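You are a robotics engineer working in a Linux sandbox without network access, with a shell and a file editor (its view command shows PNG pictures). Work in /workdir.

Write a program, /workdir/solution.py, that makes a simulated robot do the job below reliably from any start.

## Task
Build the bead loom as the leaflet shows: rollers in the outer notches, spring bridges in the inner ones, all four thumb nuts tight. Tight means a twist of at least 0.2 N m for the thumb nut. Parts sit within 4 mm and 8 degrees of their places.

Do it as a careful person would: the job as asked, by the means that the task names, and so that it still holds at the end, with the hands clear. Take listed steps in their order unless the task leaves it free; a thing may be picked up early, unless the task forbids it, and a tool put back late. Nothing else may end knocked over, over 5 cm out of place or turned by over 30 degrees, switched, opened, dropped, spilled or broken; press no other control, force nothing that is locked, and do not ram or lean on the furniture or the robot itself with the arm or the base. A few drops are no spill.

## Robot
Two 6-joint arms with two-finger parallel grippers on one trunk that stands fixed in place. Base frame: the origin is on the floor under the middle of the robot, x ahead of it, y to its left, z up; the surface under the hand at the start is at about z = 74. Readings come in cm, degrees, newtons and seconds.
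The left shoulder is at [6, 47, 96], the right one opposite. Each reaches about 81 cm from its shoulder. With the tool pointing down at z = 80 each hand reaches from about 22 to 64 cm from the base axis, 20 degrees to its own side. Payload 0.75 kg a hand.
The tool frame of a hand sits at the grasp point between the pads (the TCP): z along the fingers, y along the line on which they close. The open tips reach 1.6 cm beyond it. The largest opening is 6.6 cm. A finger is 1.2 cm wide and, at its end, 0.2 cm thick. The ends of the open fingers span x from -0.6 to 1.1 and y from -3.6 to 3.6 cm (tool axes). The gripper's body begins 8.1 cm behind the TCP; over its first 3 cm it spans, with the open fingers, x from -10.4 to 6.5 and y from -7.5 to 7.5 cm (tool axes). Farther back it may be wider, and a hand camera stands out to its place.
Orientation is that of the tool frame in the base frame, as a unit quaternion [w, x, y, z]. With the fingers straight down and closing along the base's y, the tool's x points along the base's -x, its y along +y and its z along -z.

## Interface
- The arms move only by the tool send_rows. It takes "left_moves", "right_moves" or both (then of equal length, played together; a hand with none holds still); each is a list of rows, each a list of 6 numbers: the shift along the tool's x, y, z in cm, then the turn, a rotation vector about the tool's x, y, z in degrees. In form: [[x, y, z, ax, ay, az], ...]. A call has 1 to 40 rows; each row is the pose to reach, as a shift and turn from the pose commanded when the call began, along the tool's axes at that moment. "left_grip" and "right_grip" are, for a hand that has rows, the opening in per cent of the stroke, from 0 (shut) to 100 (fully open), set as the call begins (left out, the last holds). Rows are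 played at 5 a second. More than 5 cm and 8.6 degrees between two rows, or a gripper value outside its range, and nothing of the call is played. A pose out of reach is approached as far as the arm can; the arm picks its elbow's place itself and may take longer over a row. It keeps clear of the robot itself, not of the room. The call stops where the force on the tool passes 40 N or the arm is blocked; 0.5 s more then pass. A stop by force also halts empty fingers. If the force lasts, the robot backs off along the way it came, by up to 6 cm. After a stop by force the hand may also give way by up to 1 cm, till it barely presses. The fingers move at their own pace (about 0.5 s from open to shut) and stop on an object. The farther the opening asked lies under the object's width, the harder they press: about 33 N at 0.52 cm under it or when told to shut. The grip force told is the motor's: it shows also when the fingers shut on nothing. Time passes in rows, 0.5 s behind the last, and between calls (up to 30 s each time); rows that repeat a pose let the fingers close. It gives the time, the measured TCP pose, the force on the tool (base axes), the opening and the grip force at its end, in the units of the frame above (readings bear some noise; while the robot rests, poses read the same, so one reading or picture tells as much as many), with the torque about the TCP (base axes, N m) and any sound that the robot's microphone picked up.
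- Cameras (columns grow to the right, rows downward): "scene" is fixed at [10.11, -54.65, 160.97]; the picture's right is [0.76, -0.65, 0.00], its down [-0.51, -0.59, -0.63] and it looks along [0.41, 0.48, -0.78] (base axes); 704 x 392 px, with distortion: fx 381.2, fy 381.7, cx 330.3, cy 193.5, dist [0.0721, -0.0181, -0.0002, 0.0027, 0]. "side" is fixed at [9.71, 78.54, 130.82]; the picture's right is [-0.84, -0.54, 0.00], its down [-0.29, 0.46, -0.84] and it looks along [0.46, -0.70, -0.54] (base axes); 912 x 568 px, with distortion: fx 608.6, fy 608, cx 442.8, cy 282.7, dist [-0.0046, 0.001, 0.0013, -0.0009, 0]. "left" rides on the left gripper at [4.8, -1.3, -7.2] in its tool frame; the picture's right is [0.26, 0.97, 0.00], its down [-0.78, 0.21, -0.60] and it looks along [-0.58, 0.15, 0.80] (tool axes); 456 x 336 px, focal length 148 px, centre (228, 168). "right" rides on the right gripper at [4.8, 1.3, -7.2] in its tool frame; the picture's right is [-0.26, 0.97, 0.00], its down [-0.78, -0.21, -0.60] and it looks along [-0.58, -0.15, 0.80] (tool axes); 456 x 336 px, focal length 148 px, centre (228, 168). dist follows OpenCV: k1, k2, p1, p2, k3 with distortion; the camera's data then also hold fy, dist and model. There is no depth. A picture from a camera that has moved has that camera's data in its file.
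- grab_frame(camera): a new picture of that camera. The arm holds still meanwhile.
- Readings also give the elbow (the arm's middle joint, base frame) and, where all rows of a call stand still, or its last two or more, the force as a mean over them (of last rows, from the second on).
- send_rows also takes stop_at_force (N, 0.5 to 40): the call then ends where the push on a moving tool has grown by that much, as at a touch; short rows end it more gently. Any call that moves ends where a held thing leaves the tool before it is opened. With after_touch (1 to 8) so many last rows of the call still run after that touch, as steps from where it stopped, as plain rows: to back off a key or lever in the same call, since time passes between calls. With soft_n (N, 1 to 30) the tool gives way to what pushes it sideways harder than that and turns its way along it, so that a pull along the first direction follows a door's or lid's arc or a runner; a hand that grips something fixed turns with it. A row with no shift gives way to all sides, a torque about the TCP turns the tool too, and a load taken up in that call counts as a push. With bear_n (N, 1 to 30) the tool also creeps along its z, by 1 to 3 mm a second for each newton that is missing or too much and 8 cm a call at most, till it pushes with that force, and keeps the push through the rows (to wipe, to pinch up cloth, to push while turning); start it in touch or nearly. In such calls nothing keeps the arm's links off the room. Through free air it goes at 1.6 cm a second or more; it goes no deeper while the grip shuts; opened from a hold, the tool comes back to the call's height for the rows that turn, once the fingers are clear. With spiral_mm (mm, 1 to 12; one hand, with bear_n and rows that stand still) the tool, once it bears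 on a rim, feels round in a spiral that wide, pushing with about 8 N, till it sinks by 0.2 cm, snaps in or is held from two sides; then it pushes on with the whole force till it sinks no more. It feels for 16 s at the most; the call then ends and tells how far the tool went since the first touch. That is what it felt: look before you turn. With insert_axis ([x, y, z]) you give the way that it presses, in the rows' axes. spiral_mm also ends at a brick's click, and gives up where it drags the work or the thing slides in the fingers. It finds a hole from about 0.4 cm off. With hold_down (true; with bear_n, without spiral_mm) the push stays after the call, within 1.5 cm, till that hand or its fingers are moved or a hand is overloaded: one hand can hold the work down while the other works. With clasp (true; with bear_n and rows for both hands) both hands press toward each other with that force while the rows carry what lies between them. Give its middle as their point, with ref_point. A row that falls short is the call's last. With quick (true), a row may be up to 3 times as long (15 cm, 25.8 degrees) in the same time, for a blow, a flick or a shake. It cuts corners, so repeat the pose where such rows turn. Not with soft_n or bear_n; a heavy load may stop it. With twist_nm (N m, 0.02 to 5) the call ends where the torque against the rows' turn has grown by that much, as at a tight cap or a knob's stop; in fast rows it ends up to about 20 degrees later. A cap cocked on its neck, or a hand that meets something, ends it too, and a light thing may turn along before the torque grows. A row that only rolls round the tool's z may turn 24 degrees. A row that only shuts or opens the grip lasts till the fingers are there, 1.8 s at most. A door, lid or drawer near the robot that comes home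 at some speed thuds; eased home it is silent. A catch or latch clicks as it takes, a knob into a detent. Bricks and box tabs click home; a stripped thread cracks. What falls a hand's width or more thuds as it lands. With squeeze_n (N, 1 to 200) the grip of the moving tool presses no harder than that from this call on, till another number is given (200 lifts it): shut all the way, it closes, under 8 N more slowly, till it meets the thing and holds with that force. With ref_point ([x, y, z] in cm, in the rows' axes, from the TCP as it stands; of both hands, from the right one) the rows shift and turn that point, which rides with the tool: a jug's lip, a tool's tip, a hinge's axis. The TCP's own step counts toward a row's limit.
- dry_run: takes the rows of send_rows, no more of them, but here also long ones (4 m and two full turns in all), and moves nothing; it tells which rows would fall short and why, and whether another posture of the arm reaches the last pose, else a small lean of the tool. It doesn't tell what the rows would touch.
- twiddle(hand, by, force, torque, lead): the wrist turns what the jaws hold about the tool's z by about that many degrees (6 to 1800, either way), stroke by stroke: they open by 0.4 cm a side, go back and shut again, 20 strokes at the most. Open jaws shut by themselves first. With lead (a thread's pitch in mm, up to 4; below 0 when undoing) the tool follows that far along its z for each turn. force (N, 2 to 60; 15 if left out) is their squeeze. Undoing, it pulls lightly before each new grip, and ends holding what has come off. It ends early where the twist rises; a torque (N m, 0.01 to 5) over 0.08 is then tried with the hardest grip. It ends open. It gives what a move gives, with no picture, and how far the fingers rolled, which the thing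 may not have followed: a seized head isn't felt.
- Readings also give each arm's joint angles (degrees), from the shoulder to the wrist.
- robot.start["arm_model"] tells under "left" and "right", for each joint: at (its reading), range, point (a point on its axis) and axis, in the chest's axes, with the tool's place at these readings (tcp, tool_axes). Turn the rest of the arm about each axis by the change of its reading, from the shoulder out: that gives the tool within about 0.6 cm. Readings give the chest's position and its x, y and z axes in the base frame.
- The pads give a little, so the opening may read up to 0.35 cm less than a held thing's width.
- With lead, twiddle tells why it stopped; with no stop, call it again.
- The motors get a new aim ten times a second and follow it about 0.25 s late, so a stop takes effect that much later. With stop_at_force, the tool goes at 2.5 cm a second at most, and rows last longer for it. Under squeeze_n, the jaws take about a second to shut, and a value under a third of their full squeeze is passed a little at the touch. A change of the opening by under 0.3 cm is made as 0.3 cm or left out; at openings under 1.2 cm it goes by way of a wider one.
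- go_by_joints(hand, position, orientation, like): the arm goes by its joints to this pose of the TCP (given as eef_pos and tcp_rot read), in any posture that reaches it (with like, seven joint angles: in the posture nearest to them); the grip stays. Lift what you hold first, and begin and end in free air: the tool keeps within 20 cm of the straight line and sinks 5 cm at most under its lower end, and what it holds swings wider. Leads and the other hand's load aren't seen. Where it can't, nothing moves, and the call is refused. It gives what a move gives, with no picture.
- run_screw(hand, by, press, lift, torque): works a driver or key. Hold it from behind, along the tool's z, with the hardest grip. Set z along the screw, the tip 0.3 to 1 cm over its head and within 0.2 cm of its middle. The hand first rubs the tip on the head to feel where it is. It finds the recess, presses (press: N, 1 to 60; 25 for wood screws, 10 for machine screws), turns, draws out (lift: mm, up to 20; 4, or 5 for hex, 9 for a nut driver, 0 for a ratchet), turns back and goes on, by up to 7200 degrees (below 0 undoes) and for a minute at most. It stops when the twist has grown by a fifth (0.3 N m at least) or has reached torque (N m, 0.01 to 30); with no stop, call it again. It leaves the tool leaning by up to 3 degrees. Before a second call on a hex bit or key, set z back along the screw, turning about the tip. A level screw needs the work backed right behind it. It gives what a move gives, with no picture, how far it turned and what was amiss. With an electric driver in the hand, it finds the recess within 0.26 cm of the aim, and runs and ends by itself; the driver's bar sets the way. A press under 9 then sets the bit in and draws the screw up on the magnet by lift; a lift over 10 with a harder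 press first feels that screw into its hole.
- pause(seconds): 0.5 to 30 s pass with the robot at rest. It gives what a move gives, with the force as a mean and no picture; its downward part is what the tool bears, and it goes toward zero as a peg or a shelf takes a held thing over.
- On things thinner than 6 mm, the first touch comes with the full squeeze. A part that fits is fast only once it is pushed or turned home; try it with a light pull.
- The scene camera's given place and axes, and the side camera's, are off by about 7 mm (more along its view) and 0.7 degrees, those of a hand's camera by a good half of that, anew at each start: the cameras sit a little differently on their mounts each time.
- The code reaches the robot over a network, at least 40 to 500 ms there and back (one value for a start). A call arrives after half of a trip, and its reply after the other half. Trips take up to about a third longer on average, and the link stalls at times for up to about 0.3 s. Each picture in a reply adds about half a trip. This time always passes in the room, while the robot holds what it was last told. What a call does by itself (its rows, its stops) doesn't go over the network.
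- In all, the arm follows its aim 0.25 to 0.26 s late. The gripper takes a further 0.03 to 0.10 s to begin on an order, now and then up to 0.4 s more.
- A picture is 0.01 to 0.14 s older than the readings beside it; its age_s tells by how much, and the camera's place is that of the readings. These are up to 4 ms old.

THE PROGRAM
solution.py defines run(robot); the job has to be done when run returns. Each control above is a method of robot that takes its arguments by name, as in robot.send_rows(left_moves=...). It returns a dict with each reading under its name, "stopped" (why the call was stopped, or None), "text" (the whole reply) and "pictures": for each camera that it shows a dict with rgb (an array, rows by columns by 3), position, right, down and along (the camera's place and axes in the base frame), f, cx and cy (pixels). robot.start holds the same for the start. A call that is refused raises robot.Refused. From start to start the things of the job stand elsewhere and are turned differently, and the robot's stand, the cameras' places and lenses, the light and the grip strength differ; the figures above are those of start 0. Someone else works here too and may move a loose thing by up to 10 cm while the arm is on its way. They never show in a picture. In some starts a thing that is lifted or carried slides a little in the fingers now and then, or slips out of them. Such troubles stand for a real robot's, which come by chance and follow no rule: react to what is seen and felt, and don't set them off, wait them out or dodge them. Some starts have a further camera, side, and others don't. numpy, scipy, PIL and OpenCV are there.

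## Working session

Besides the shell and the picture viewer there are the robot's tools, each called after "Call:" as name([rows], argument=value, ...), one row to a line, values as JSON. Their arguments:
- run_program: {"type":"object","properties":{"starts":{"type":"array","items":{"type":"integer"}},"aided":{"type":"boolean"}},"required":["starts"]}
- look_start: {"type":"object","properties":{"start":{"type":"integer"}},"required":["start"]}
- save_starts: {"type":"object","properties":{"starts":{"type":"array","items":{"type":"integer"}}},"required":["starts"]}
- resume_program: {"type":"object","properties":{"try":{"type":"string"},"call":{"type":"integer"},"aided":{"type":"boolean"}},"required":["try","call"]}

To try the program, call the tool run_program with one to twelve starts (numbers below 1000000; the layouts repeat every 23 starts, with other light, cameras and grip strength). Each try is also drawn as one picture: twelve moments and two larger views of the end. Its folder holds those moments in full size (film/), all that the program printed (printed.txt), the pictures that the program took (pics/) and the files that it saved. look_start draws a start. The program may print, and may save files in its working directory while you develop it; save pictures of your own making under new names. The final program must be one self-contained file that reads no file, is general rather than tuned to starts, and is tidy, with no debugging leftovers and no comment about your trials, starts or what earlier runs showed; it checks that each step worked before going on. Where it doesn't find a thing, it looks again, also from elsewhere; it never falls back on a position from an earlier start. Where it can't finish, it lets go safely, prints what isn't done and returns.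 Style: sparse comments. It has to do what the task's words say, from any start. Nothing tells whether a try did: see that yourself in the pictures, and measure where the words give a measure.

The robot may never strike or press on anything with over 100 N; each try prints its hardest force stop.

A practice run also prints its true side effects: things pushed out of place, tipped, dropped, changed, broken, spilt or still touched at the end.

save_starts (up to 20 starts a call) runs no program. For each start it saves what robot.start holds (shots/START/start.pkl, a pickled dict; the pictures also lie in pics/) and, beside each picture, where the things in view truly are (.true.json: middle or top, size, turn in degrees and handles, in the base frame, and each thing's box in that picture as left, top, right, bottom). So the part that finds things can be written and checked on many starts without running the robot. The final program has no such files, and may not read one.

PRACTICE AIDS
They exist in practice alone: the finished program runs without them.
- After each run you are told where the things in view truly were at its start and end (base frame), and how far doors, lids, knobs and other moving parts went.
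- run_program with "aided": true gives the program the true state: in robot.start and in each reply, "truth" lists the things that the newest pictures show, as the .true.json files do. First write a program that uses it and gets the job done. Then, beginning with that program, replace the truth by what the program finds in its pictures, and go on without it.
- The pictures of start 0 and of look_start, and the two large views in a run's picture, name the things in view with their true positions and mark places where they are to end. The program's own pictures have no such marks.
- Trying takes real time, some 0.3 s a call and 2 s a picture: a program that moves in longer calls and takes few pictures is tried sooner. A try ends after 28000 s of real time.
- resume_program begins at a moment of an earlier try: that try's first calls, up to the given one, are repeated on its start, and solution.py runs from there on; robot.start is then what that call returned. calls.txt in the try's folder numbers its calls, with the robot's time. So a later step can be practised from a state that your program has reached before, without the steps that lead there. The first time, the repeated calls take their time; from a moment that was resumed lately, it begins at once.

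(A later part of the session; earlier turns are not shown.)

```bash
cd /workdir && cat src/e_fit.py src/f_scene.py
```

```text
# ---------------------------------------------------------------- fitting shapes to pictures

ORIGIN = np.array([45.0, 0.0, TABLE])
VIEW_PLAY = np.array([0.2, 0.2, 0.2, 0.5, 0.5, 0.4])


def screw(T, x, about=ORIGIN):
    R = rot(x[3:])
    return pose(about + R @ (T[:3, 3] - about) + x[:3], R @ T[:3, :3])


def lever(point):
    """Turns a small motion about ORIGIN into the same motion about this point."""
    A = np.eye(6)
    A[:3, 3:] = np.radians(np.cross(np.eye(3), point - ORIGIN)).T
    return A


def offset(A, B, point=(0, 0, 0)):
    """Shift (of a point that rides along) and turn that lead from pose A to pose B."""
    return np.r_[apply(B, point) - apply(A, point), rotvec(B[:3, :3] @ A[:3, :3].T)]


def sample(image, u):
    u = u.astype(np.float32)
    return cv2.remap(image, u[..., 0], u[..., 1], cv2.INTER_LINEAR, borderMode=cv2.BORDER_REPLICATE)


def best_peak(g, steps, liking):
    """Per row, the place and height of the best liked peak of g."""
    top = (g[:, 1:-1] >= g[:, :-2]) & (g[:, 1:-1] > g[:, 2:])
    j = (top * liking[:, 1:-1]).argmax(1) + 1
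    i = np.arange(len(j))
    a, b, c = g[i, j - 1], g[i, j], g[i, j + 1]
    fine = np.clip(0.5 * (a - c) / np.minimum(a - 2 * b + c, -1e-6), -0.5, 0.5)
    return steps[j] + fine * (steps[1] - steps[0]), b * top[i, j - 1]


class Body:
    """A thing with its pose T: in the room, or relative to the body or the arm that it is on."""

    def __init__(self, kind, T, on=None):
        self.kind, self.shape, self.T, self.on = kind, SHAPES[kind], T, on

    def pose(self, view=None):
        if self.on is None:
            return self.T
        if isinstance(self.on, Body):
            return self.on.T @ self.T
        return (view.tool if view is not None and view.arm is self.on else self.on.tool()) @ self.T

    def centre(self):
        return apply(self.pose(), self.shape.middle)


class View:
    """A hand camera's picture, with what each pixel shows and the tool's pose as far as it is known."""

    def __init__(self, picture, arm, reading, opening, prob):
        self.arm, self.reading, self.opening, self.prob = arm, reading, opening, prob
        self.f, self.centre = picture['f'], np.array([picture['cx'], picture['cy']])
        self.rgb = picture['rgb'].astype(np.float32)
        self.size = np.array(self.rgb.shape[1::-1])
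        self.clear = cv2.erode(1 - prob[CLASS['finger']], np.ones((4, 4)))
        self.tool = arm.true(reading)

    def camera(self):
        return self.tool @ self.arm.mount

    def project(self, P, camera=None):
        Q = apply(inv(self.camera() if camera is None else camera), P)
        return self.f * Q[..., :2] / np.maximum(Q[..., 2:], 0.5) + self.centre, Q[..., 2]

    def inside(self, u, depth, margin=2):
        return (depth > 1.5) & (u >= margin).all(-1) & (u < self.size - 1 - margin).all(-1)

    def rays(self, u):
        return np.concatenate([(u - self.centre) / self.f, np.ones_like(u[..., :1])], -1) @ self.camera()[:3, :3].T

    def mask(self, body):
        out, T, C = np.zeros(self.size[::-1], np.uint8), body.pose(self), self.camera()
        for piece in body.shape.pieces:
            u, depth = self.project(apply(T, piece), C)
            if depth.min() > 1:
                cv2.fillConvexPoly(out, cv2.convexHull(np.round(u * 16).astype(np.int32)), 1, shift=4)
        return out

    def votes(self, kind, explained=()):
        """Per pixel, how much speaks for a part of this kind and how much against; what may hide it is neither."""
        own = self.prob[CLASS[kind]]
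        for body in explained:
            own = own * (1 - cv2.dilate(self.mask(body), np.ones((5, 5))))
        return own, self.prob[CLASS['table']:CLASS['base'] + 1].sum(0) + 0.5 * self.prob[CLASS['other']]

    def edges(self, body, others):
        """The body's visible edge points: place, pixel, normal, length in pixels, and whether on its outline."""
        C, T = self.camera(), body.pose(self)
        eye = apply(inv(T), C[:3, 3])
        E = body.shape.outline(eye)
        P = apply(T, E[:, :3])
        u, depth = self.project(P, C)
        keep = self.inside(u, depth)
        keep[keep] = body.shape.hit(eye, E[keep, :3] - eye, 0.03) > 1
        D = P - C[:3, 3]
        towards = unit(D)
        for other in others:
            if other is not body and keep.any():
                S = other.pose(self)
                near = np.linalg.norm(np.cross(towards, apply(S, other.shape.middle) - C[:3, 3]), axis=1)
                m = keep & (near < other.shape.radius)
                if m.any():
                    keep[m] = other.shape.hit(apply(inv(S), C[:3, 3]), D[m] @ S[:3, :3], 0.05) > 0.99
        E, P, u = E[keep], P[keep], u[keep]
        t = (self.project(P + 0.1 * E[:, 3:] @ T[:3, :3].T, C)[0] - u) * 10
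        n = unit(t[:, ::-1] * [1, -1])
        hits = np.isfinite(body.shape.hit(eye, self.rays(np.vstack([u + 0.6 * n, u - 0.6 * n])) @ T[:3, :3]))
        ahead, behind = hits.reshape(2, -1)
        n[ahead & ~behind] *= -1
        return P, u, n, np.linalg.norm(t, axis=1), ahead != behind

    def match(self, body, others, reach):
        """How far the picture's edges lie from the body's: rows of d(pixel)/d(motion), gaps, weights, lengths."""
        P, u, n, length, rim = self.edges(body, others)
        coarse = reach > 4
        if coarse:
            P, u, n, length, rim = P[rim], u[rim], n[rim], length[rim], rim[rim]
        if not len(P):
            return np.zeros((0, 6)), np.zeros(0), np.zeros(0), np.zeros(0)
        steps = np.arange(-reach - 1, reach + 1.01, 1.0 if coarse else 0.5)
        line = u[:, None] + steps[:, None] * n[:, None]
        clear = sample(self.clear, line)
        own = sample(self.prob[CLASS[body.kind]], line)
        g = np.maximum(own[:, :-2] - own[:, 2:], 0) * rim[:, None] * (1.0 if coarse else 0.4)
        if not coarse:
            beside = n[:, None, ::-1] * [1, -1]
            colour = sum(sample(self.rgb, line + k * beside) for k in (-1, 0, 1)) / 3
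            change = colour[:, 2:] - colour[:, :-2]
            change = change + 1.5 * (change - change.mean(2, keepdims=True))
            g = g + np.linalg.norm(change, axis=2) / (colour.mean((1, 2))[:, None] + 25)
        g = g * clear[:, 1:-1]
        d, height = best_peak(g, steps[1:-1], np.sqrt(np.minimum(g, 0.6)) * np.exp(-(steps[1:-1] / reach) ** 2 * 1.4))
        length = np.minimum(length, 4) / 3 * clear[:, len(steps) // 2]
        C = self.camera()
        Q = apply(inv(C), P)
        J = (n @ C[:3, :2].T - (n * Q[:, :2]).sum(1, keepdims=True) / Q[:, 2:] * C[:3, 2]) * self.f / Q[:, 2:]
        return np.hstack([J, np.radians(np.cross(P - ORIGIN, J))]), d, length * np.clip((height - 0.04) / 0.14, 0, 1), length

    def support(self, body, others):
        """How much of the body's visible edge length the picture bears out, and that length."""
        _, d, weight, length = self.match(body, others, 2)
        return weight @ np.exp(-d * d / 1.0), length.sum()


def adjust(views, bodies, priors, reaches, scene=None, play=1.0, calibrate=False):
    """Moves the views and the bodies in priors {body: (pose, spreads, axes)} till the bodies' edges fit the pictures.

    With play 0 the views stay; with calibrate the arms' slack is fitted too. Gives each free body's covariance.
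    """
    scene = bodies if scene is None else scene
    arms = list(dict.fromkeys(v.arm for v in views)) if calibrate else []
    slots, size = {}, 0
    for thing, n in [(b, 6) for b in priors] + [(v, 6) for v in views if play] + [(a, len(Chain.SLACK)) for a in arms]:
        slots[thing], size = np.arange(size, size + n), size + n
    for reach in reaches:
        H0, g0 = np.zeros((size, size)), np.zeros(size)

        def lean_on(index, A, error, spread):
            H0[np.ix_(index, index)] += A.T @ (A / spread[:, None] ** 2)
            g0[index] += A.T @ (error / spread ** 2)

        for body, (T, spread, axes) in priors.items():
            K = np.kron(np.eye(2), axes.T)
            carrier = body.pose(views[0]) @ inv(body.T)
            now = carrier @ body.T
            lean_on(slots[body], K @ lever(apply(now, body.shape.middle)),
                    K @ offset(now, carrier @ T, body.shape.middle), np.array(spread, float))
        for v in views if play else ():
            expected = v.arm.true(v.reading)
            index, A = slots[v], lever(apply(v.tool, -8 * Z))
            if calibrate:
                moved = [offset(expected, v.arm.true(v.reading, v.arm.slack + 0.01 * e), -8 * Z) * -100
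                         for e in np.eye(len(Chain.SLACK))]
                index, A = np.r_[index, slots[v.arm]], np.hstack([A, np.transpose(moved)])
            lean_on(index, A, offset(v.tool, expected, -8 * Z), VIEW_PLAY * play)
        for a in arms:
            lean_on(slots[a], np.eye(len(a.slack)), -a.slack, Chain.SLACK)

        terms = []
        for v, body in itertools.product(views, bodies):
            movers = [(body, 1), (body.on, 1), (v, -1)] if not isinstance(body.on, Chain) else [(body, 1)]
            movers = [(m, s) for m, s in movers if m in slots and not isinstance(m, Chain)]
            if movers:
                J, d, weight, _ = v.match(body, scene, reach)
                if weight.any():
                    terms.append((np.concatenate([slots[m] for m, _ in movers]),
                                  np.hstack([s * J for _, s in movers]), d, weight))
        x = np.zeros(size)
        for scale in (0.6, 0.35, 0.25):
            H, g = H0.copy(), g0.copy()
            for index, A, d, weight in terms:
                w = weight / (1 + ((d - A @ x[index]) / (scale * reach + 0.1)) ** 2) / (0.8 + 0.3 * reach) ** 2
                H[np.ix_(index, index)] += A.T @ (A * w[:, None])
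                g[index] += A.T @ (w * d)
            x = np.linalg.solve(H, g)
        moved = {b: inv(b.pose(views[0]) @ inv(b.T)) @ screw(b.pose(views[0]), x[slots[b]]) for b in priors}
        for body, T in moved.items():
            body.T = T
        for v in views if play else ():
            v.tool = screw(v.tool, x[slots[v]])
        for a in arms:
            a.slack = a.slack + x[slots[a]]
    cover = np.linalg.inv(H)
    levers = {b: lever(apply(b.pose(views[0]), b.shape.middle)) for b in priors}
    return {b: A @ cover[np.ix_(slots[b], slots[b])] @ A.T for b, A in levers.items()}


def find_mount(views, given):
    """Where the camera truly sits on the hand, from the outlines of the fingers."""
    sides = [(0, 1), (1, 2), (2, 3), (3, 0), (0, 4), (1, 5), (2, 6), (3, 7)]

    def outline(v):
        ends = []
        for s in SIGNS:
            V = finger(v.opening, s, (0, 4.2))
            ring = cv2.convexHull(v.project(V, given)[0].astype(np.float32), returnPoints=False).ravel()
            ends += [V[[a, b]] for a, b in zip(ring, np.roll(ring, -1)) if (a, b) in sides or (b, a) in sides]
        P, D = [], []
        for a, b in ends:
            pixels = np.linalg.norm(np.diff(v.project(np.array([a, b]), given)[0], axis=0))
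            share = np.arange(2, pixels - 1.9, 2.0) / pixels
            P.append(a + np.outer(share, b - a))
            D.append(np.tile(b - a, (len(share), 1)))
        P, D = np.vstack(P), np.vstack(D)
        t = v.project(P + 0.01 * D, given)[0] - v.project(P, given)[0]
        return P, unit(t[:, ::-1] * [1, -1])

    def camera(x):
        return screw(given, x, given[:3, 3])

    marks = [(v, *outline(v)) for v in views]
    darks = [cv2.GaussianBlur(v.prob[CLASS['finger']], (0, 0), 1.5) for v in views[:3]]

    def contrast(shift):
        total = 0
        for (v, P, n), dark in zip(marks, darks):
            u = v.project(P, shifted(given, shift))[0]
            total += (sample(dark, (u - 3 * n)[None]) - sample(dark, (u + 3 * n)[None])).sum()
        return total

    across = np.arange(-1.0, 1.1, 0.25)
    x = np.r_[max((given[:3, :3] @ d for d in itertools.product(across, across, 2 * across)), key=contrast), 0, 0, 0]
    spread = np.array([0.5, 0.5, 0.6, 0.25, 0.25, 0.25])
    for reach in (6, 4, 3, 2, 2):
        H, g = np.diag(spread ** -2), -x / spread ** 2
        for v, P, n in marks:
            u = v.project(P, camera(x))[0]
            steps = np.arange(-reach - 1, reach + 1.01, 0.5)
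            grey = sample(v.rgb, u[:, None] + steps[:, None] * n[:, None]).mean(2)
            rise = grey[:, 2:] - grey[:, :-2]
            d, height = best_peak(rise, steps[1:-1], rise / (grey[:, :-2] + 30))
            A = np.transpose([((v.project(P, camera(x + 0.01 * e))[0] - u) * n).sum(1) * 100 for e in np.eye(6)])
            w = (height > 12) / (1 + (d / (0.3 * reach)) ** 2) / 4
            H, g = H + A.T @ (A * w[:, None]), g + A.T @ (w * d)
        x = x + np.linalg.solve(H, g)
    return camera(x)


def given_mount(picture, reading):
    return inv(reading) @ pose(picture['position'], frame(picture['down'], picture['along']))


def reading_of(state, name):
    w, x, y, z = state[name + '_tcp_rot']
    return pose(state[name + '_eef_pos'], Rotation.from_quat([x, y, z, w]).as_matrix())


# ---------------------------------------------------------------- what stands on the table

COUNTS = {'cheek': 4, 'roller': 2, 'bridge': 2, 'bar': 4, 'nut': 4}
# the ways that a part can rest, as turns from its upright pose
UPRIGHT, ON_SIDE, ON_END, UPSIDE_DOWN = np.eye(3), rot(X * 90), rot(Y * 90), rot(X * 180)
RESTS = {'cheek': [UPRIGHT, ON_SIDE, ON_END, UPSIDE_DOWN], 'roller': [UPRIGHT], 'bridge': [UPRIGHT, ON_SIDE],
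         'bar': [UPRIGHT, ON_SIDE], 'nut': [UPRIGHT, ON_END, UPSIDE_DOWN]}
CELL = 0.5
AREA = np.arange(14, 92, CELL), np.arange(-76, 76, CELL)


def pooled(views, fields, P):
    """Mean over the views of each one's (for, against) at the points P, with the near views counting most."""
    total, flat = 0, P.reshape(len(P), -1, 3)
    for v, field in zip(views, fields):
        u, depth = v.project(flat)
        weight = v.inside(u, depth) * (15 / np.maximum(np.linalg.norm(flat - v.camera()[:3, 3], axis=-1), 15)) ** 2
        total = total + weight * np.array([sample(f, u) for f in field])
    return (total[0] / (total.sum(0) + 0.02)).reshape(P.shape[:-1]), total.sum(0).reshape(P.shape[:-1])


def nearest_views(views, point, count):
    """The views that show this point best."""
    def worth(v):
        u, depth = v.project(point + grid(*[[-1.5, 1.5]] * 3).reshape(1, -1, 3))
        return (v.inside(u, depth) * sample(v.clear, u)).mean() / np.linalg.norm(point - v.camera()[:3, 3])
    worths = np.array([worth(v) for v in views])
    return [views[i] for i in np.argsort(-worths)[:count] if worths[i] > 0.3 * worths.max()]


class Scene:
    """The base, the mats, the parts, and a map of everything else."""

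    def __init__(self, views):
        self.views, self.parts = list(views), []
        self.base, = self.find_plates('base', 1, PLATE)
        self.mats = self.find_plates('mat', 2, MAT)
        self.calibrate([24, 20, 16, 12, 9, 7, 5, 4, 3])
        self.find_parts(self.views)
        self.calibrate([3, 2, 2])
        self.map_clutter()

    def bodies(self):
        return [self.base] + self.mats + self.parts

    def loose(self):
        return [b for b in self.parts if b.on is None]

    def find_plates(self, kind, count, height):
        G = grid(*AREA, [TABLE + height])[:, :, 0]
        share, _ = pooled(self.views, [(v.prob[CLASS[kind]], v.prob[CLASS['table']]) for v in self.views], G)
        gain, found = (share - 0.4).astype(np.float32), []
        window = grid(*[np.arange(-17, 17.1, CELL)] * 2, [0.5]).reshape(-1, 3)
        yaws = np.arange(-90, 90, 5)
        stamps = [(SHAPES[kind].distance(window @ rot(Z * yaw)) < 0).reshape(69, 69).astype(np.float32) for yaw in yaws]
        for _ in range(count):
            scores = np.array([cv2.filter2D(gain, -1, stamp) for stamp in stamps])
            k, i, j = np.unravel_index(scores.argmax(), scores.shape)
            found.append(Body(kind, pose([*G[i, j, :2], TABLE], rot(Z * yaws[k]))))
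            gain[np.linalg.norm(G - G[i, j], axis=-1) < 18] = -1
        return found

    def floor(self, P):
        """Height of the table, mat or base under these points."""
        z = np.full(len(P), TABLE)
        for body, top in [(m, MAT) for m in self.mats] + [(self.base, PLATE)]:
            z[(np.abs(apply(inv(body.T), P)[:, :2]) < body.shape.high[:2]).all(1)] = TABLE + top
        return z

    def resting(self, kind, R, point):
        """The pose in which a part with these axes lies over this point."""
        shape = SHAPES[kind]
        P = (shape.edges[::3, :3] - shape.middle) @ R.T + [*point[:2], 0]
        return pose([*point[:2], (self.floor(P) - P[:, 2]).max()] - R @ shape.middle, R)

    def prior(self, body, across=1.0, turn=15.0):
        """What is known of a thing's pose without a picture: it lies level, unless it leans on an edge."""
        if body.kind not in COUNTS:
            level = pose([*body.T[:2, 3], TABLE], frame(body.T[:3, 1], Z))
            return level, [across, across, 0.02, 0.05, 0.05, turn], np.eye(3)
        R = body.T[:3, :3]
        up = R[2] * [0, 1, 1] if body.kind == 'roller' else max(np.r_[np.eye(3), -np.eye(3)], key=R[2].dot)
        if body.kind == 'nut' and not up[2]:
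            up = R[2] * [1, 1, 0]
        lean = np.cross(R @ unit(up), Z)
        level = self.resting(body.kind, rot(unit(lean) * angle(R @ up, Z)) @ R, body.centre())
        rim = apply(level, (body.shape.corners - body.shape.middle) * 1.25 + body.shape.middle)
        if np.ptp(self.floor(rim)) > 0:
            return body.T, [across, across, 0.3, 10, 10, turn], np.eye(3)
        return level, [across, across, 0.08, 2, 2, turn], np.eye(3)

    def calibrate(self, reaches):
        bodies = [self.base] + self.mats + self.loose()
        for reach in reaches:
            priors = {b: self.prior(b, 3.0) for b in bodies}
            adjust(self.views, bodies, priors, [reach], play=max(1.0, reach / 6), calibrate=True)

    def judge(self, body, views, votes):
        """The area (cm2) by which the views bear a part out, that as a share of its own, and its edges' share."""
        gain = area = weights = 0
        for v, (pro, contra) in zip(views, votes):
            m = v.mask(body) > 0
            depth = max(v.project(apply(body.pose(v), body.shape.middle))[1], 4)
            weight = np.linalg.norm(body.centre() - v.camera()[:3, 3]) ** -2
            gain += (pro[m].sum() - contra[m].sum()) * (depth / v.f) ** 2 * weight
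            area += (pro[m].sum() + contra[m].sum()) * (depth / v.f) ** 2 * weight
            weights += weight
        found, length = np.sum([v.support(body, self.bodies()) for v in views], 0)
        return gain / weights, gain / (area + 0.1 * weights), found / (length + 1)

    def locate(self, kind, point, views, guess=None):
        """The pose in which a part near this point fits the views best, with its judgement."""
        shape, step = SHAPES[kind], 0.3
        views = nearest_views(views, point, 5)
        votes = [v.votes(kind, self.parts) for v in views]
        if not views:
            return None, (0, 0, 0)
        slide = int((0.5 * shape.radius + 0.6) / step)
        span = np.arange(-slide - shape.radius // step - 2, slide + shape.radius // step + 3) * step
        G = grid(point[0] + span, point[1] + span, TABLE + np.arange(0, 10, step))
        share, seen = pooled(views, votes, G)
        gain = (share - 0.5) * np.minimum(seen * 20, 1)
        slides = grid(*[np.arange(-slide, slide + 1)] * 2, [0]).reshape(-1, 3)
        tries = []
        for rest in RESTS[kind] + [rot(X * 35)] * (kind == 'nut'):
            turns = []
            for yaw in range(0, 360, 15) if kind != 'nut' else range(0, 360 if abs(rest[2, 2]) < 0.9 else 1, 30):
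                R = rot(Z * yaw) @ rest
                cells = np.round((apply(self.resting(kind, R, point), shape.filling) - G[0, 0, 0]) / step).astype(int)
                scores = gain[tuple((cells + slides[:, None]).T)].mean(0)
                turns.append((scores.max(), self.resting(kind, R, point + step * slides[scores.argmax()])))
            turns.sort(key=lambda t: -t[0])
            other = [t for t in turns if 70 < gap(t[1], turns[0][1])[1] and t[0] > turns[0][0] - 0.1]
            tries += turns[:1] + other[:1] * (rest is not UPRIGHT)
        results = []
        tries += [] if guess is None else [(max(t[0] for t in tries), guess)]
        for score, T in tries:
            if score > max(t[0] for t in tries) - 0.3:
                body = Body(kind, T)
                for reach in (7, 5, 3, 2):
                    adjust(views, [body], {body: self.prior(body)}, [reach], self.bodies(), play=0)
                results.append((body, self.judge(body, views, votes)))
        most = max(r[1][0] for r in results)
        return max(results, key=lambda r: r[1][0] / max(most, 0.1) + 0.5 * r[1][1] + r[1][2]
                   + 0.1 * (r[0].T[2, 2] > 0.6))

    def find_parts(self, views):
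        """Adds the missing parts that these views show."""
        for kind, count in COUNTS.items():
            G = grid(*AREA, [TABLE + MAT / 2 + SHAPES[kind].middle[2] + (kind == 'roller')])[:, :, 0]
            untried, failures = np.ones(G.shape[:2]), 0
            while sum(b.kind == kind for b in self.parts) < count and failures < 3:
                share, _ = pooled(views, [v.votes(kind, self.parts) for v in views], G)
                share = ndimage.gaussian_filter(share, 1.0 if kind == 'nut' else 1.8) * untried
                peak = G[np.unravel_index(share.argmax(), share.shape)]
                if share.max() < 0.15:
                    break
                body, (_, fill, edges) = self.locate(kind, peak, views)
                untried[np.linalg.norm(G - peak, axis=-1) < 1.5] = 0
                if fill > 0.35 and edges > 0.25:
                    self.parts.append(body)
                else:
                    failures += 1

    def map_clutter(self):
        """Distances from whatever else stands on the table, by carving away all that the views see through."""
        G = grid(AREA[0][::2], AREA[1][::2], TABLE + np.arange(0.5, 32))
        fields = []
        for v in self.views:
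            solid = v.prob[CLASS['other']] + v.prob[CLASS['leaflet']]
            fields.append((solid * v.clear, (1 - solid) * v.clear))
        share, seen = pooled(self.views, fields, G)
        bare = (share[:, :, 0] < 0.5) & (seen[:, :, 0] > 0.02)
        middle = np.abs(G[0, :, 0, 1] - self.base.T[1, 3]) < 35
        self.front = G[np.argmax(bare[:, middle].mean(1) > 0.7), 0, 0, 0]
        solid = np.cumprod(share * (seen + 0.02) >= 0.8 * seen, axis=2) > 0
        solid[G[:, 0, 0, 0] < self.front + 4] = False
        solid = ndimage.binary_opening(solid, np.ones((2, 2, 1)))
        solid[:, :, 3:] = ndimage.binary_dilation(solid[:, :, 3:], ndimage.generate_binary_structure(2, 1)[..., None])
        self.field = ndimage.distance_transform_edt(~solid) - ndimage.distance_transform_edt(solid) + solid - 0.5
        self.corner = G[0, 0, 0]

    def clutter(self, P):
        return ndimage.map_coordinates(self.field, (P - self.corner).T, order=1, mode='nearest')

    def room(self, P, skip=None):
        """How far each of these points is from everything but the part that is skipped."""
        d = np.minimum(P[:, 2] - TABLE, self.clutter(P))
        for body in self.bodies():
            if body is not skip and not isinstance(body.on, Chain):
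                Q = apply(inv(body.pose()), P)
                near = np.maximum(body.shape.low - Q, Q - body.shape.high).max(1) < np.minimum(d, 5)
                if near.any():
                    d[near] = np.minimum(d[near], body.shape.distance(Q[near]))
        return d

    def in_sight(self, body, view):
        """The share of a part's picture that is its own kind, or None where the view doesn't tell."""
        u, depth = view.project(apply(body.pose(view), body.shape.filling))
        pro, contra = (sample(f, u[None])[0] * view.inside(u, depth) for f in view.votes(body.kind))
        return pro.sum() / (pro + contra).sum() if (pro + contra).mean() > 0.5 and depth.max() < 35 else None

    def update(self, view):
        """Fits a new view, and with it the things that it shows; forgets loose parts that aren't there."""
        seen = {b: self.in_sight(b, view) for b in self.loose()}
        self.parts = [b for b in self.parts if seen.get(b) is None or seen[b] > 0.2]
        priors = {b: self.prior(b, 0.2, 3) for b in self.loose() if seen[b] is not None}
        priors[self.base] = self.prior(self.base, 0.5, 3)
        priors.update({m: self.prior(m, 0.1, 0.3) for m in self.mats})
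        adjust([view], list(priors), priors, [8, 5, 3, 2, 2], self.bodies())
```

```bash
cd /workdir && cat src/g_plan.py src/h_motion.py src/i_job.py
```

```text
# ---------------------------------------------------------------- grasps

def hand_points(opening):
    """Points on the fingers and the gripper's body, each with the room that it needs."""
    rings = np.vstack([finger(opening, s, (0, 0.4, 0.8, 1.3, 1.9, 2.6, 3.3, 4.1, 5.0)) for s in SIGNS]).reshape(-1, 4, 3)
    fingers = np.vstack([(1 - t) * rings + t * np.roll(rings, 1, 1) for t in (0, 1 / 3, 2 / 3)]).reshape(-1, 3)
    knuckles = grid(np.linspace(-2.5, 3, 5), [s * (opening / 2 + y) for s in SIGNS for y in (0.7, 2.4)], [-4.5, -6.3])
    body = [grid(np.linspace(-3, 3, 5), np.linspace(-7.5, 7.5, 11), [-8.1]), grid([-3, 3], [-7.5, 7.5], [-11]),
            grid(np.linspace(-10.4, -4, 5), np.linspace(-3, 3, 5), [-8.1]), grid([-10.4], [-3, 3], [-12]),
            grid([4.5, 6.5], np.linspace(-3, 3, 5), [-7.0]), grid([-4, 0, 4], [-4, 0, 4], [-15, -20, -24])]
    P = np.vstack([fingers] + [b.reshape(-1, 3) for b in [knuckles] + body])
    return P, np.clip(0.1 + 0.07 * (TIP[2] - P[:, 2]), 0, 0.7)


class Grasp:
    """The tool's pose on a part, with the width that it closes on, its opening before, and how awkward it is."""

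    def __init__(self, T, width, opening, cost):
        self.T, self.width, self.opening, self.cost = T, width, opening, cost


def pinches(kind):
    """Closing axis, width, play of the open jaws, the fingertips' places, and cost of each way to pinch a part."""
    if kind == 'cheek':
        yield Y, 1.8, 1.6, [(0, 0, 3.0)], 0
        yield Y, 1.8, 1.6, [(x, 0, z) for x in (-1.8, 1.8) for z in (2.4, 3.6)] + [(0, 0, 3.9), (0, 0, 1.6)], 6
        yield Z, SEAT_Z, 1.3, [(x, y, SEAT_Z / 2) for x in (-0.6, 0.6) for y in (-0.3, 0.3)], 5
        yield X, 1.14, 0.6, [(x, y, 4.45) for x in (-2.93, 2.93) for y in (-0.3, 0, 0.3)], 25
    elif kind == 'roller':
        yield Y, 2.2, 1.2, [(0, 0, -0.4)], 0
        yield Y, 2.2, 1.0, [(x, 0, -0.3) for x in (-2, -1, 1, 2)], 6
    elif kind == 'bridge':
        yield Y, 1.2, 1.4, [(0, 0, 1.2)], 0
        yield Y, 1.2, 1.0, [(x, 0, 1.4) for x in (-2, -1, 1, 2)], 6
        yield Z, 2.9, 1.2, [(x, y, 1.45) for x in (-2.4, 2.4) for y in (-0.3, 0.3)], 5
    elif kind == 'bar':
        yield Y, 1.8, 1.3, [(0, 0, 0.25), (0, 0, 0.85)], 0
        yield Y, 1.8, 0.9, [(x, 0, 0.55) for x in (-0.4, 0, 0.4)], 6
        yield X, 5.8, 0.8, [(0, 0, 0.55)], 10
    elif kind == 'nut':
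        for yaw in range(0, 180, 15):
            yield heading(yaw), 2.54, 1.2, [(0, 0, 0.5)], 0
            yield heading(yaw), 2.54, 0.9, [(0, 0, 0.8)], 6
    else:
        for yaw in range(0, 180, 15):
            yield heading(yaw), 0.5, 2.5, [(s * STUD_X, t * STUD_Y, 5.5) for s in SIGNS for t in SIGNS], 0


def grasps(kind, R, most_tilt):
    """The grasps that come from above at a part with these axes."""
    down = -R[2]
    for axis, width, play, tips, cost in pinches(kind):
        slope = 90 - angle(axis, down)
        if abs(slope) > 42:
            continue
        start = min((d for d in np.r_[np.eye(3), -np.eye(3), np.cross([Z, -Z], axis)] if abs(d @ axis) < 0.01 < d @ d),
                    key=lambda d: angle(d, down))
        skews = (0, -12 * np.sign(slope), -24 * np.sign(slope)) if abs(slope) > 8 else (0,)
        for pitch, skew, sign in itertools.product(range(-70, 71, 10), skews, SIGNS):
            A = frame(sign * axis, rot(axis * pitch) @ start) @ rot(X * sign * skew)
            if angle(A[:, 2], down) <= most_tilt:
                for tip in tips:
                    T = pose(tip - A @ (TIP * [kind != 'nut', 1, 1] + 0.1 * X * (kind == 'nut')), A)
                    yield Grasp(T, width, min(width + play, OPEN), cost + 0.6 * abs(skew))


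def tilt(T):
    return angle(T[:3, 2], -Z)


def crowding(scene, T, opening, part, part_pose):
    """The cost of the little room that the hand has at this pose and on its way down to it."""
    P, need = hand_points(opening)
    P = apply(T, P)
    P, need = np.vstack([P, P + 1.5 * Z, P + 4 * Z]), np.tile(need, 3)
    own = part.shape.distance(apply(inv(part_pose), P)) + 0.15
    spare = (np.minimum(scene.room(P, part), own) - need).min()
    return np.inf if spare < -0.25 else 100 * max(0.1 - spare, 0) + 6 * max(0.6 - spare, 0)


# ---------------------------------------------------------------- moving an arm

class Arm(Chain):
    """Moves the tool to true poses, leading each joint's command through its friction."""

    FRICTION = np.array([0.14, 0.76, 0.3, 0.1, 0.1, 0.1])
    LIMITS = np.array([[-100, -100, 20, -100, 12, -168], [170, 100, 150, 100, 118, 168]])

    def __init__(self, link, name):
        super().__init__(link.state, name)
        self.link, self.sag, self.fix, self.held = link, np.zeros(6), np.eye(4), None
        self.lose_track()

    def read(self, what):
        return self.link.state[f'{self.name}_{what}']

    def reading(self):
        return reading_of(self.link.state, self.name)

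    def tool(self):
        return self.fix @ self.true(self.reading())

    def posture(self, T):
        return self.joints(self.aim(inv(self.fix) @ T))

    def home(self):
        return pose([32, 40 * self.side, 98], downward(0))

    def strain(self, T):
        """The cost of a pose near the arm's limits; inf beyond them."""
        q = self.joints(T) - self.slack[:6]
        spare = np.minimum(q - self.LIMITS[0], self.LIMITS[1] - q)
        return np.inf if spare.min() < 0 else 0.5 * np.maximum(15 - spare, 0).sum() + 0.03 * abs(q[3])

    def within_reach(self, T):
        toward = unit((self.shoulder - T[:3, 3]) * [1, 1, 0])
        while self.posture(T)[2] < self.LIMITS[0, 2] - 4:
            T = shifted(T, 0.25 * toward)
        return T

    def error(self, T, point=TIP):
        return apply(self.tool(), point) - apply(T, point)

    def settle(self, T, within, point=TIP, tries=3):
        """Goes to a pose, and again till this point of the tool is that near its place across."""
        for _ in range(tries):
            self.go(T, pace=1.0, hold=0)
            error = self.error(T, point)
            if np.hypot(*error[:2]) < within and abs(error[2]) < 0.25:
                break

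    def grip(self, opening):
        self.send([np.eye(4)], **{self.name + '_grip': float(np.clip(100 * opening / OPEN, 0, 100))})

    def line(self, A, B, pace):
        """Poses from A to B, easing in and out, with the wrist rolling the way that it can."""
        first, last = self.joints(A)[5], self.joints(B)[5]
        span = max(np.linalg.norm(B[:3, 3] - A[:3, 3]) / pace, angle(A[:3, 2], B[:3, 2]) / 6, abs(last - first) / 6)
        n = int(span + 1) + 2 * (span > 2)
        speed = np.minimum(np.minimum(np.arange(n), np.arange(n)[::-1]) + 1, 3)
        poses = [A]
        for t in np.cumsum(speed) / speed.sum():
            T = (1 - t) * A + t * B
            T = pose(T[:3, 3], frame(poses[-1][:3, 1], T[:3, 2]))
            roll = (1 - t) * first + t * last - self.joints(T)[5]
            poses.append(T @ pose(R=rot(Z * roll)))
        return poses[1:]

    def go(self, *targets, pace=3.5, hold=1, grip=None, free=True, **options):
        """Goes through these true poses in straight lines; free says that the tool ends touching nothing."""
        path = [self.reading()]
        for T in targets:
            path += self.line(path[-1], self.aim(inv(self.fix) @ T), pace)
        q = np.array([self.joints(T) for T in path])
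        commands, lead = [self.command], self.lead
        for before, want in zip(q, q[1:]):
            lead = np.clip(lead + (want - before) * self.FRICTION / 0.1, -self.FRICTION, self.FRICTION)
            step = want + lead + self.sag - commands[-1]
            shift, turn = gap(self.forward(commands[-1]), self.forward(commands[-1] + step))
            n = int(max(shift / 4.7, turn / 8.2)) + 1
            commands += list(commands[-1] + np.outer(np.arange(1, n + 1) / n, step))
        commands += commands[-1:] * hold
        if grip is not None:
            options[self.name + '_grip'] = float(np.clip(100 * grip / OPEN, 0, 100))
        for i in range(0, len(commands) - 1, 40):
            origin, *poses = map(self.forward, commands[i:i + 41])
            reply = self.send([inv(origin) @ T for T in poses], **options)
            if reply['stopped']:
                return reply
        now = self.joints(self.reading())
        rest = commands[-1] - self.sag - now
        moved = (np.abs(lead) == self.FRICTION) & ((np.abs(now - q[0]) > 1) | ((now - q[0]) * np.sign(lead) > 0.12))
        self.command, self.lead = commands[-1], np.where(moved, lead, np.clip(rest, -self.FRICTION, self.FRICTION))
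        if free:
            self.sag = self.sag + (rest - self.lead) * (1.0 if self.lost or np.abs(now - q[0]).max() > 12 else 0.45)
            self.lost = False
        return reply

    def send(self, steps, **options):
        rows = [np.r_[T[:3, 3], rotvec(T)].tolist() for T in steps]
        reply = self.link.call('send_rows', **{self.name + '_moves': rows}, **options)
        if reply['stopped'] or 'bear_n' in options:
            self.lose_track()
        return reply

    def lose_track(self):
        """After a call in which the robot chose the command itself."""
        self.command, self.lead, self.lost = self.joints(self.reading()) + self.sag, np.zeros(6), True


class Link:
    """The robot, with its latest readings."""

    def __init__(self, robot):
        self.robot, self.state = robot, dict(robot.start)

    def call(self, control, **arguments):
        reply = getattr(self.robot, control)(**arguments)
        self.state.update(reply)
        return reply


# ---------------------------------------------------------------- the job

class Trouble(Exception):
    """A step did not work."""


class Seat:
    """A part's place on the base."""

    def __init__(self, kind, x, y, z):
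        self.kind, self.part = kind, None
        self.T = pose((x, y, z), rot(Z * 90 * (y == 0)))


def all_seats():
    studs = [(s * STUD_X, t * STUD_Y) for s in SIGNS for t in SIGNS]
    return ([Seat('cheek', x, y, POCKET) for x, y in studs]
            + [Seat('roller', s * (STUD_X + NOTCH_X), 0, POCKET + NOTCH_Z + 0.39) for s in SIGNS]
            + [Seat('bridge', s * (STUD_X - NOTCH_X), 0, POCKET + NOTCH_Z) for s in SIGNS]
            + [Seat('bar', x, y, POCKET + SEAT_Z) for x, y in studs]
            + [Seat('nut', x, y, POCKET + SEAT_Z + 1.1) for x, y in studs])


# x, y (on the arm's own side), z, heading (outward) and forward tilt of the views that survey the table
SURVEY = [(30, 40, 97, 0, 0), (34, 24, 92, 65, 0), (46, 42, 93, 75, 0), (53, 42, 94, 0, 20), (44, 36, 92, -10, 8),
          (50, 28, 93, -90, 0), (44, 15, 92, -90, 10), (36, 8, 92, -25, 10), (33, 20, 90, -10, 0)]
SAFE = TABLE + STUD_TOP + 1.8


class Job:
    def __init__(self, robot):
        self.link, self.segment = Link(robot), Segmenter(WEIGHTS)
        self.arms = [Arm(self.link, name) for name in ('left', 'right')]
        self.seats, self.scene = all_seats(), None

    # ---- looking

    def picture(self, arm):
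        picture = self.link.call('grab_frame', camera=arm.name)['pictures'][arm.name]
        if arm.mount is None:
            arm.mount = given_mount(picture, arm.reading())
        return View(picture, arm, arm.reading(), arm.read('opening'), self.segment(picture['rgb']))

    def survey(self):
        views = []
        for arm in self.arms:
            arm.go(arm.home(), grip=OPEN)
        for arm in self.arms:
            own = []
            for x, y, z, yaw, lean in SURVEY:
                arm.go(pose([x, arm.side * y, z], downward(arm.side * yaw) @ rot(Y * -lean)))
                own.append(self.picture(arm))
            arm.go(arm.home())
            arm.mount = find_mount(own, arm.mount)
            views += own
        self.scene = Scene(views)

    def look(self, arm):
        view = self.picture(arm)
        self.scene.update(view)
        arm.fix = view.tool @ inv(arm.true(view.reading))
        if arm.held:
            self.refit_held(arm.held, view)
        return view

    def refit_held(self, part, view):
        votes = [view.votes(part.kind)]
        tries = [Body(part.kind, pose(TIP + [x, 0, z], rot(Y * pitch)) @ pose(-TIP) @ part.T, part.on)
                 for x in (0, -0.4, 0.4) for z in (0, -0.4, 0.4) for pitch in (0, -12, 12)]
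        pro, contra = votes[0]
        tries.sort(key=lambda b: (contra - pro)[view.mask(b) > 0].sum())
        results = []
        for body in [Body(part.kind, part.T, part.on)] + tries[:2]:
            adjust([view], [body], {body: (part.T, [0.4, 0.06, 0.4, 1.5, 8, 1.5], view.tool[:3, :3])},
                   [6, 4, 3, 2, 2], play=0)
            found, length = view.support(body, [])
            results.append((found - 0.4 * length, body.T))
        part.T = max(results, key=lambda r: r[0])[1]

    # ---- getting about

    def envelope(self, arm, opening):
        P, need = hand_points(opening)
        if arm.held:
            P = np.vstack([P, apply(arm.held.T, arm.held.shape.edges[::4, :3])])
        return P, np.r_[need, np.full(len(P) - len(need), 0.3)]

    def travel(self, arm, T, grip=None):
        """Takes the hand to a pose: straight where the way is clear, else over the top of everything."""
        if grip is None:
            P, need = self.envelope(arm, arm.read('opening'))
        else:
            P, need = self.envelope(arm, max(grip, arm.read('opening')))
        for other in self.arms:
            if other is not arm and gap(other.tool(), other.home())[0] > 5 and arm.side * T[1, 3] < 30:
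                self.travel(other, other.home())
        A = arm.tool()

        def raised(B):
            return arm.within_reach(shifted(B, Z * max(SAFE - apply(B, P)[:, 2].min(), 0)))

        def spare(stops):
            poses = [B for a, b in zip(stops, stops[1:]) for B in arm.line(a, b, 3)]
            return (self.scene.room(np.vstack([apply(B, P) for B in poses])).reshape(len(poses), -1) - need).min()

        back = raised(pose(0.5 * (A + T)[:3, 3] * [0, 1, 1] + [38, 0, 2], downward(-20 * arm.side)))
        if spare([A, T]) > 0.6:
            stops = [T]
        else:
            stops = [raised(A), raised(T)]
            if spare(stops) < min(0, spare([stops[0], back, stops[1]]) - 1):
                stops.insert(1, back)
            stops.append(T)
        stops = [b for a, b in zip([A] + stops, stops) if b is stops[-1] or max(gap(a, b)) > 0.3]
        if grip is not None and len(stops) > 1:
            arm.go(stops.pop(0), hold=0)
        reply = arm.go(*stops, grip=grip, pace=2.5 if arm.held else 3.5)
        if reply['stopped']:
            raise Trouble('the hand was stopped on its way: ' + reply['stopped'])

    # ---- picking up

    def seat_poses(self, seat):
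        """The poses in which a part sits right in this seat."""
        turns = range(0, 360, 15 if seat.kind == 'nut' else 180)
        return [self.scene.base.T @ seat.T @ pose(R=rot(Z * turn)) for turn in turns]

    def plan(self, arm, part, places, most_tilt, tilt_cost):
        """The cheapest grasp that both takes the part and puts it in one of these places: cost, grasp, place."""
        options = []
        for g in grasps(part.kind, part.T[:3, :3], 62):
            A = part.T @ g.T
            first = arm.strain(A) + g.cost + 0.25 * tilt(A) + 0.004 * tilt(A) ** 2
            if np.isfinite(first):
                for extra, place in places:
                    B = place @ g.T
                    if -B[2, 2] > np.cos(np.radians(most_tilt)):
                        options.append((first + extra + tilt_cost * tilt(B) + arm.strain(B), g, place))
        best, at_source = (np.inf, None, None), {}
        for cost, g, place in sorted(options, key=lambda o: o[0]):
            if cost >= best[0]:
                break
            if g not in at_source:
                at_source[g] = crowding(self.scene, part.T @ g.T, g.opening, part, part.T)
            if cost + at_source[g] < best[0]:
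                cost += at_source[g] + crowding(self.scene, place @ g.T, g.width + 0.8, part, place)
                best = min(best, (cost, g, place), key=lambda o: o[0])
        return best

    def inspect(self, arm, part, T):
        """Looks at a part from just over a grasp and fits it anew."""
        P, need = hand_points(OPEN)
        spot = arm.within_reach(shifted(T, 4 * Z - 4 * T[:3, 2]))
        while (self.scene.room(apply(spot, P)) - need).min() < 0.6 and spot[2, 3] < SAFE + 4:
            spot = arm.within_reach(shifted(spot, Z))
        self.travel(arm, spot, OPEN)
        view = self.look(arm)
        if part not in self.scene.parts:
            raise Trouble(f'the {part.kind} is no longer where it was')
        self.scene.parts.remove(part)
        body, (_, fill, edges) = self.scene.locate(part.kind, part.centre(), [view], part.T)
        if fill < 0.5 or edges < 0.3:
            raise Trouble(f'the {part.kind} does not look as it should')
        part.T = body.T
        self.scene.parts.append(part)

    def take(self, arm, part, g):
        T = part.T @ g.T
        self.travel(arm, arm.within_reach(shifted(T, 2.5 * Z)), g.opening)
        arm.settle(shifted(T, 1.5 * Z), 0.15)
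        arm.go(T, pace=0.8)
        if abs(arm.error(T)[2]) > 0.12:
            arm.go(T)
        if arm.error(T)[2] > 0.5:
            raise Trouble(f'the fingers do not get down to the {part.kind}')
        inside = inv(arm.tool()) @ part.T
        arm.grip(0)
        if not g.width - 0.5 < arm.read('opening') < g.width + 0.6:
            raise Trouble(f'the fingers did not close on the {part.kind}')
        axis = max(np.r_[inside[:3, :3].T, -inside[:3, :3].T], key=Y.dot) if part.kind != 'nut' else \
            unit(Y - inside[:3, 2] * inside[1, 2])
        pinch = apply(inside @ g.T, TIP)
        part.T = pose(pinch * [1, 0, 1], rot(unit(np.cross(axis, Y)) * angle(axis, Y))) @ pose(-pinch) @ inside
        part.on, arm.held = arm, part
        arm.go(arm.within_reach(shifted(arm.tool(), 3 * Z)), pace=1.5)

    def release(self, arm, opening):
        arm.grip(opening)
        part, arm.held = arm.held, None
        part.T, part.on = part.pose(), None
        arm.go(arm.within_reach(shifted(arm.tool(), 3 * Z)), pace=1.2)
```

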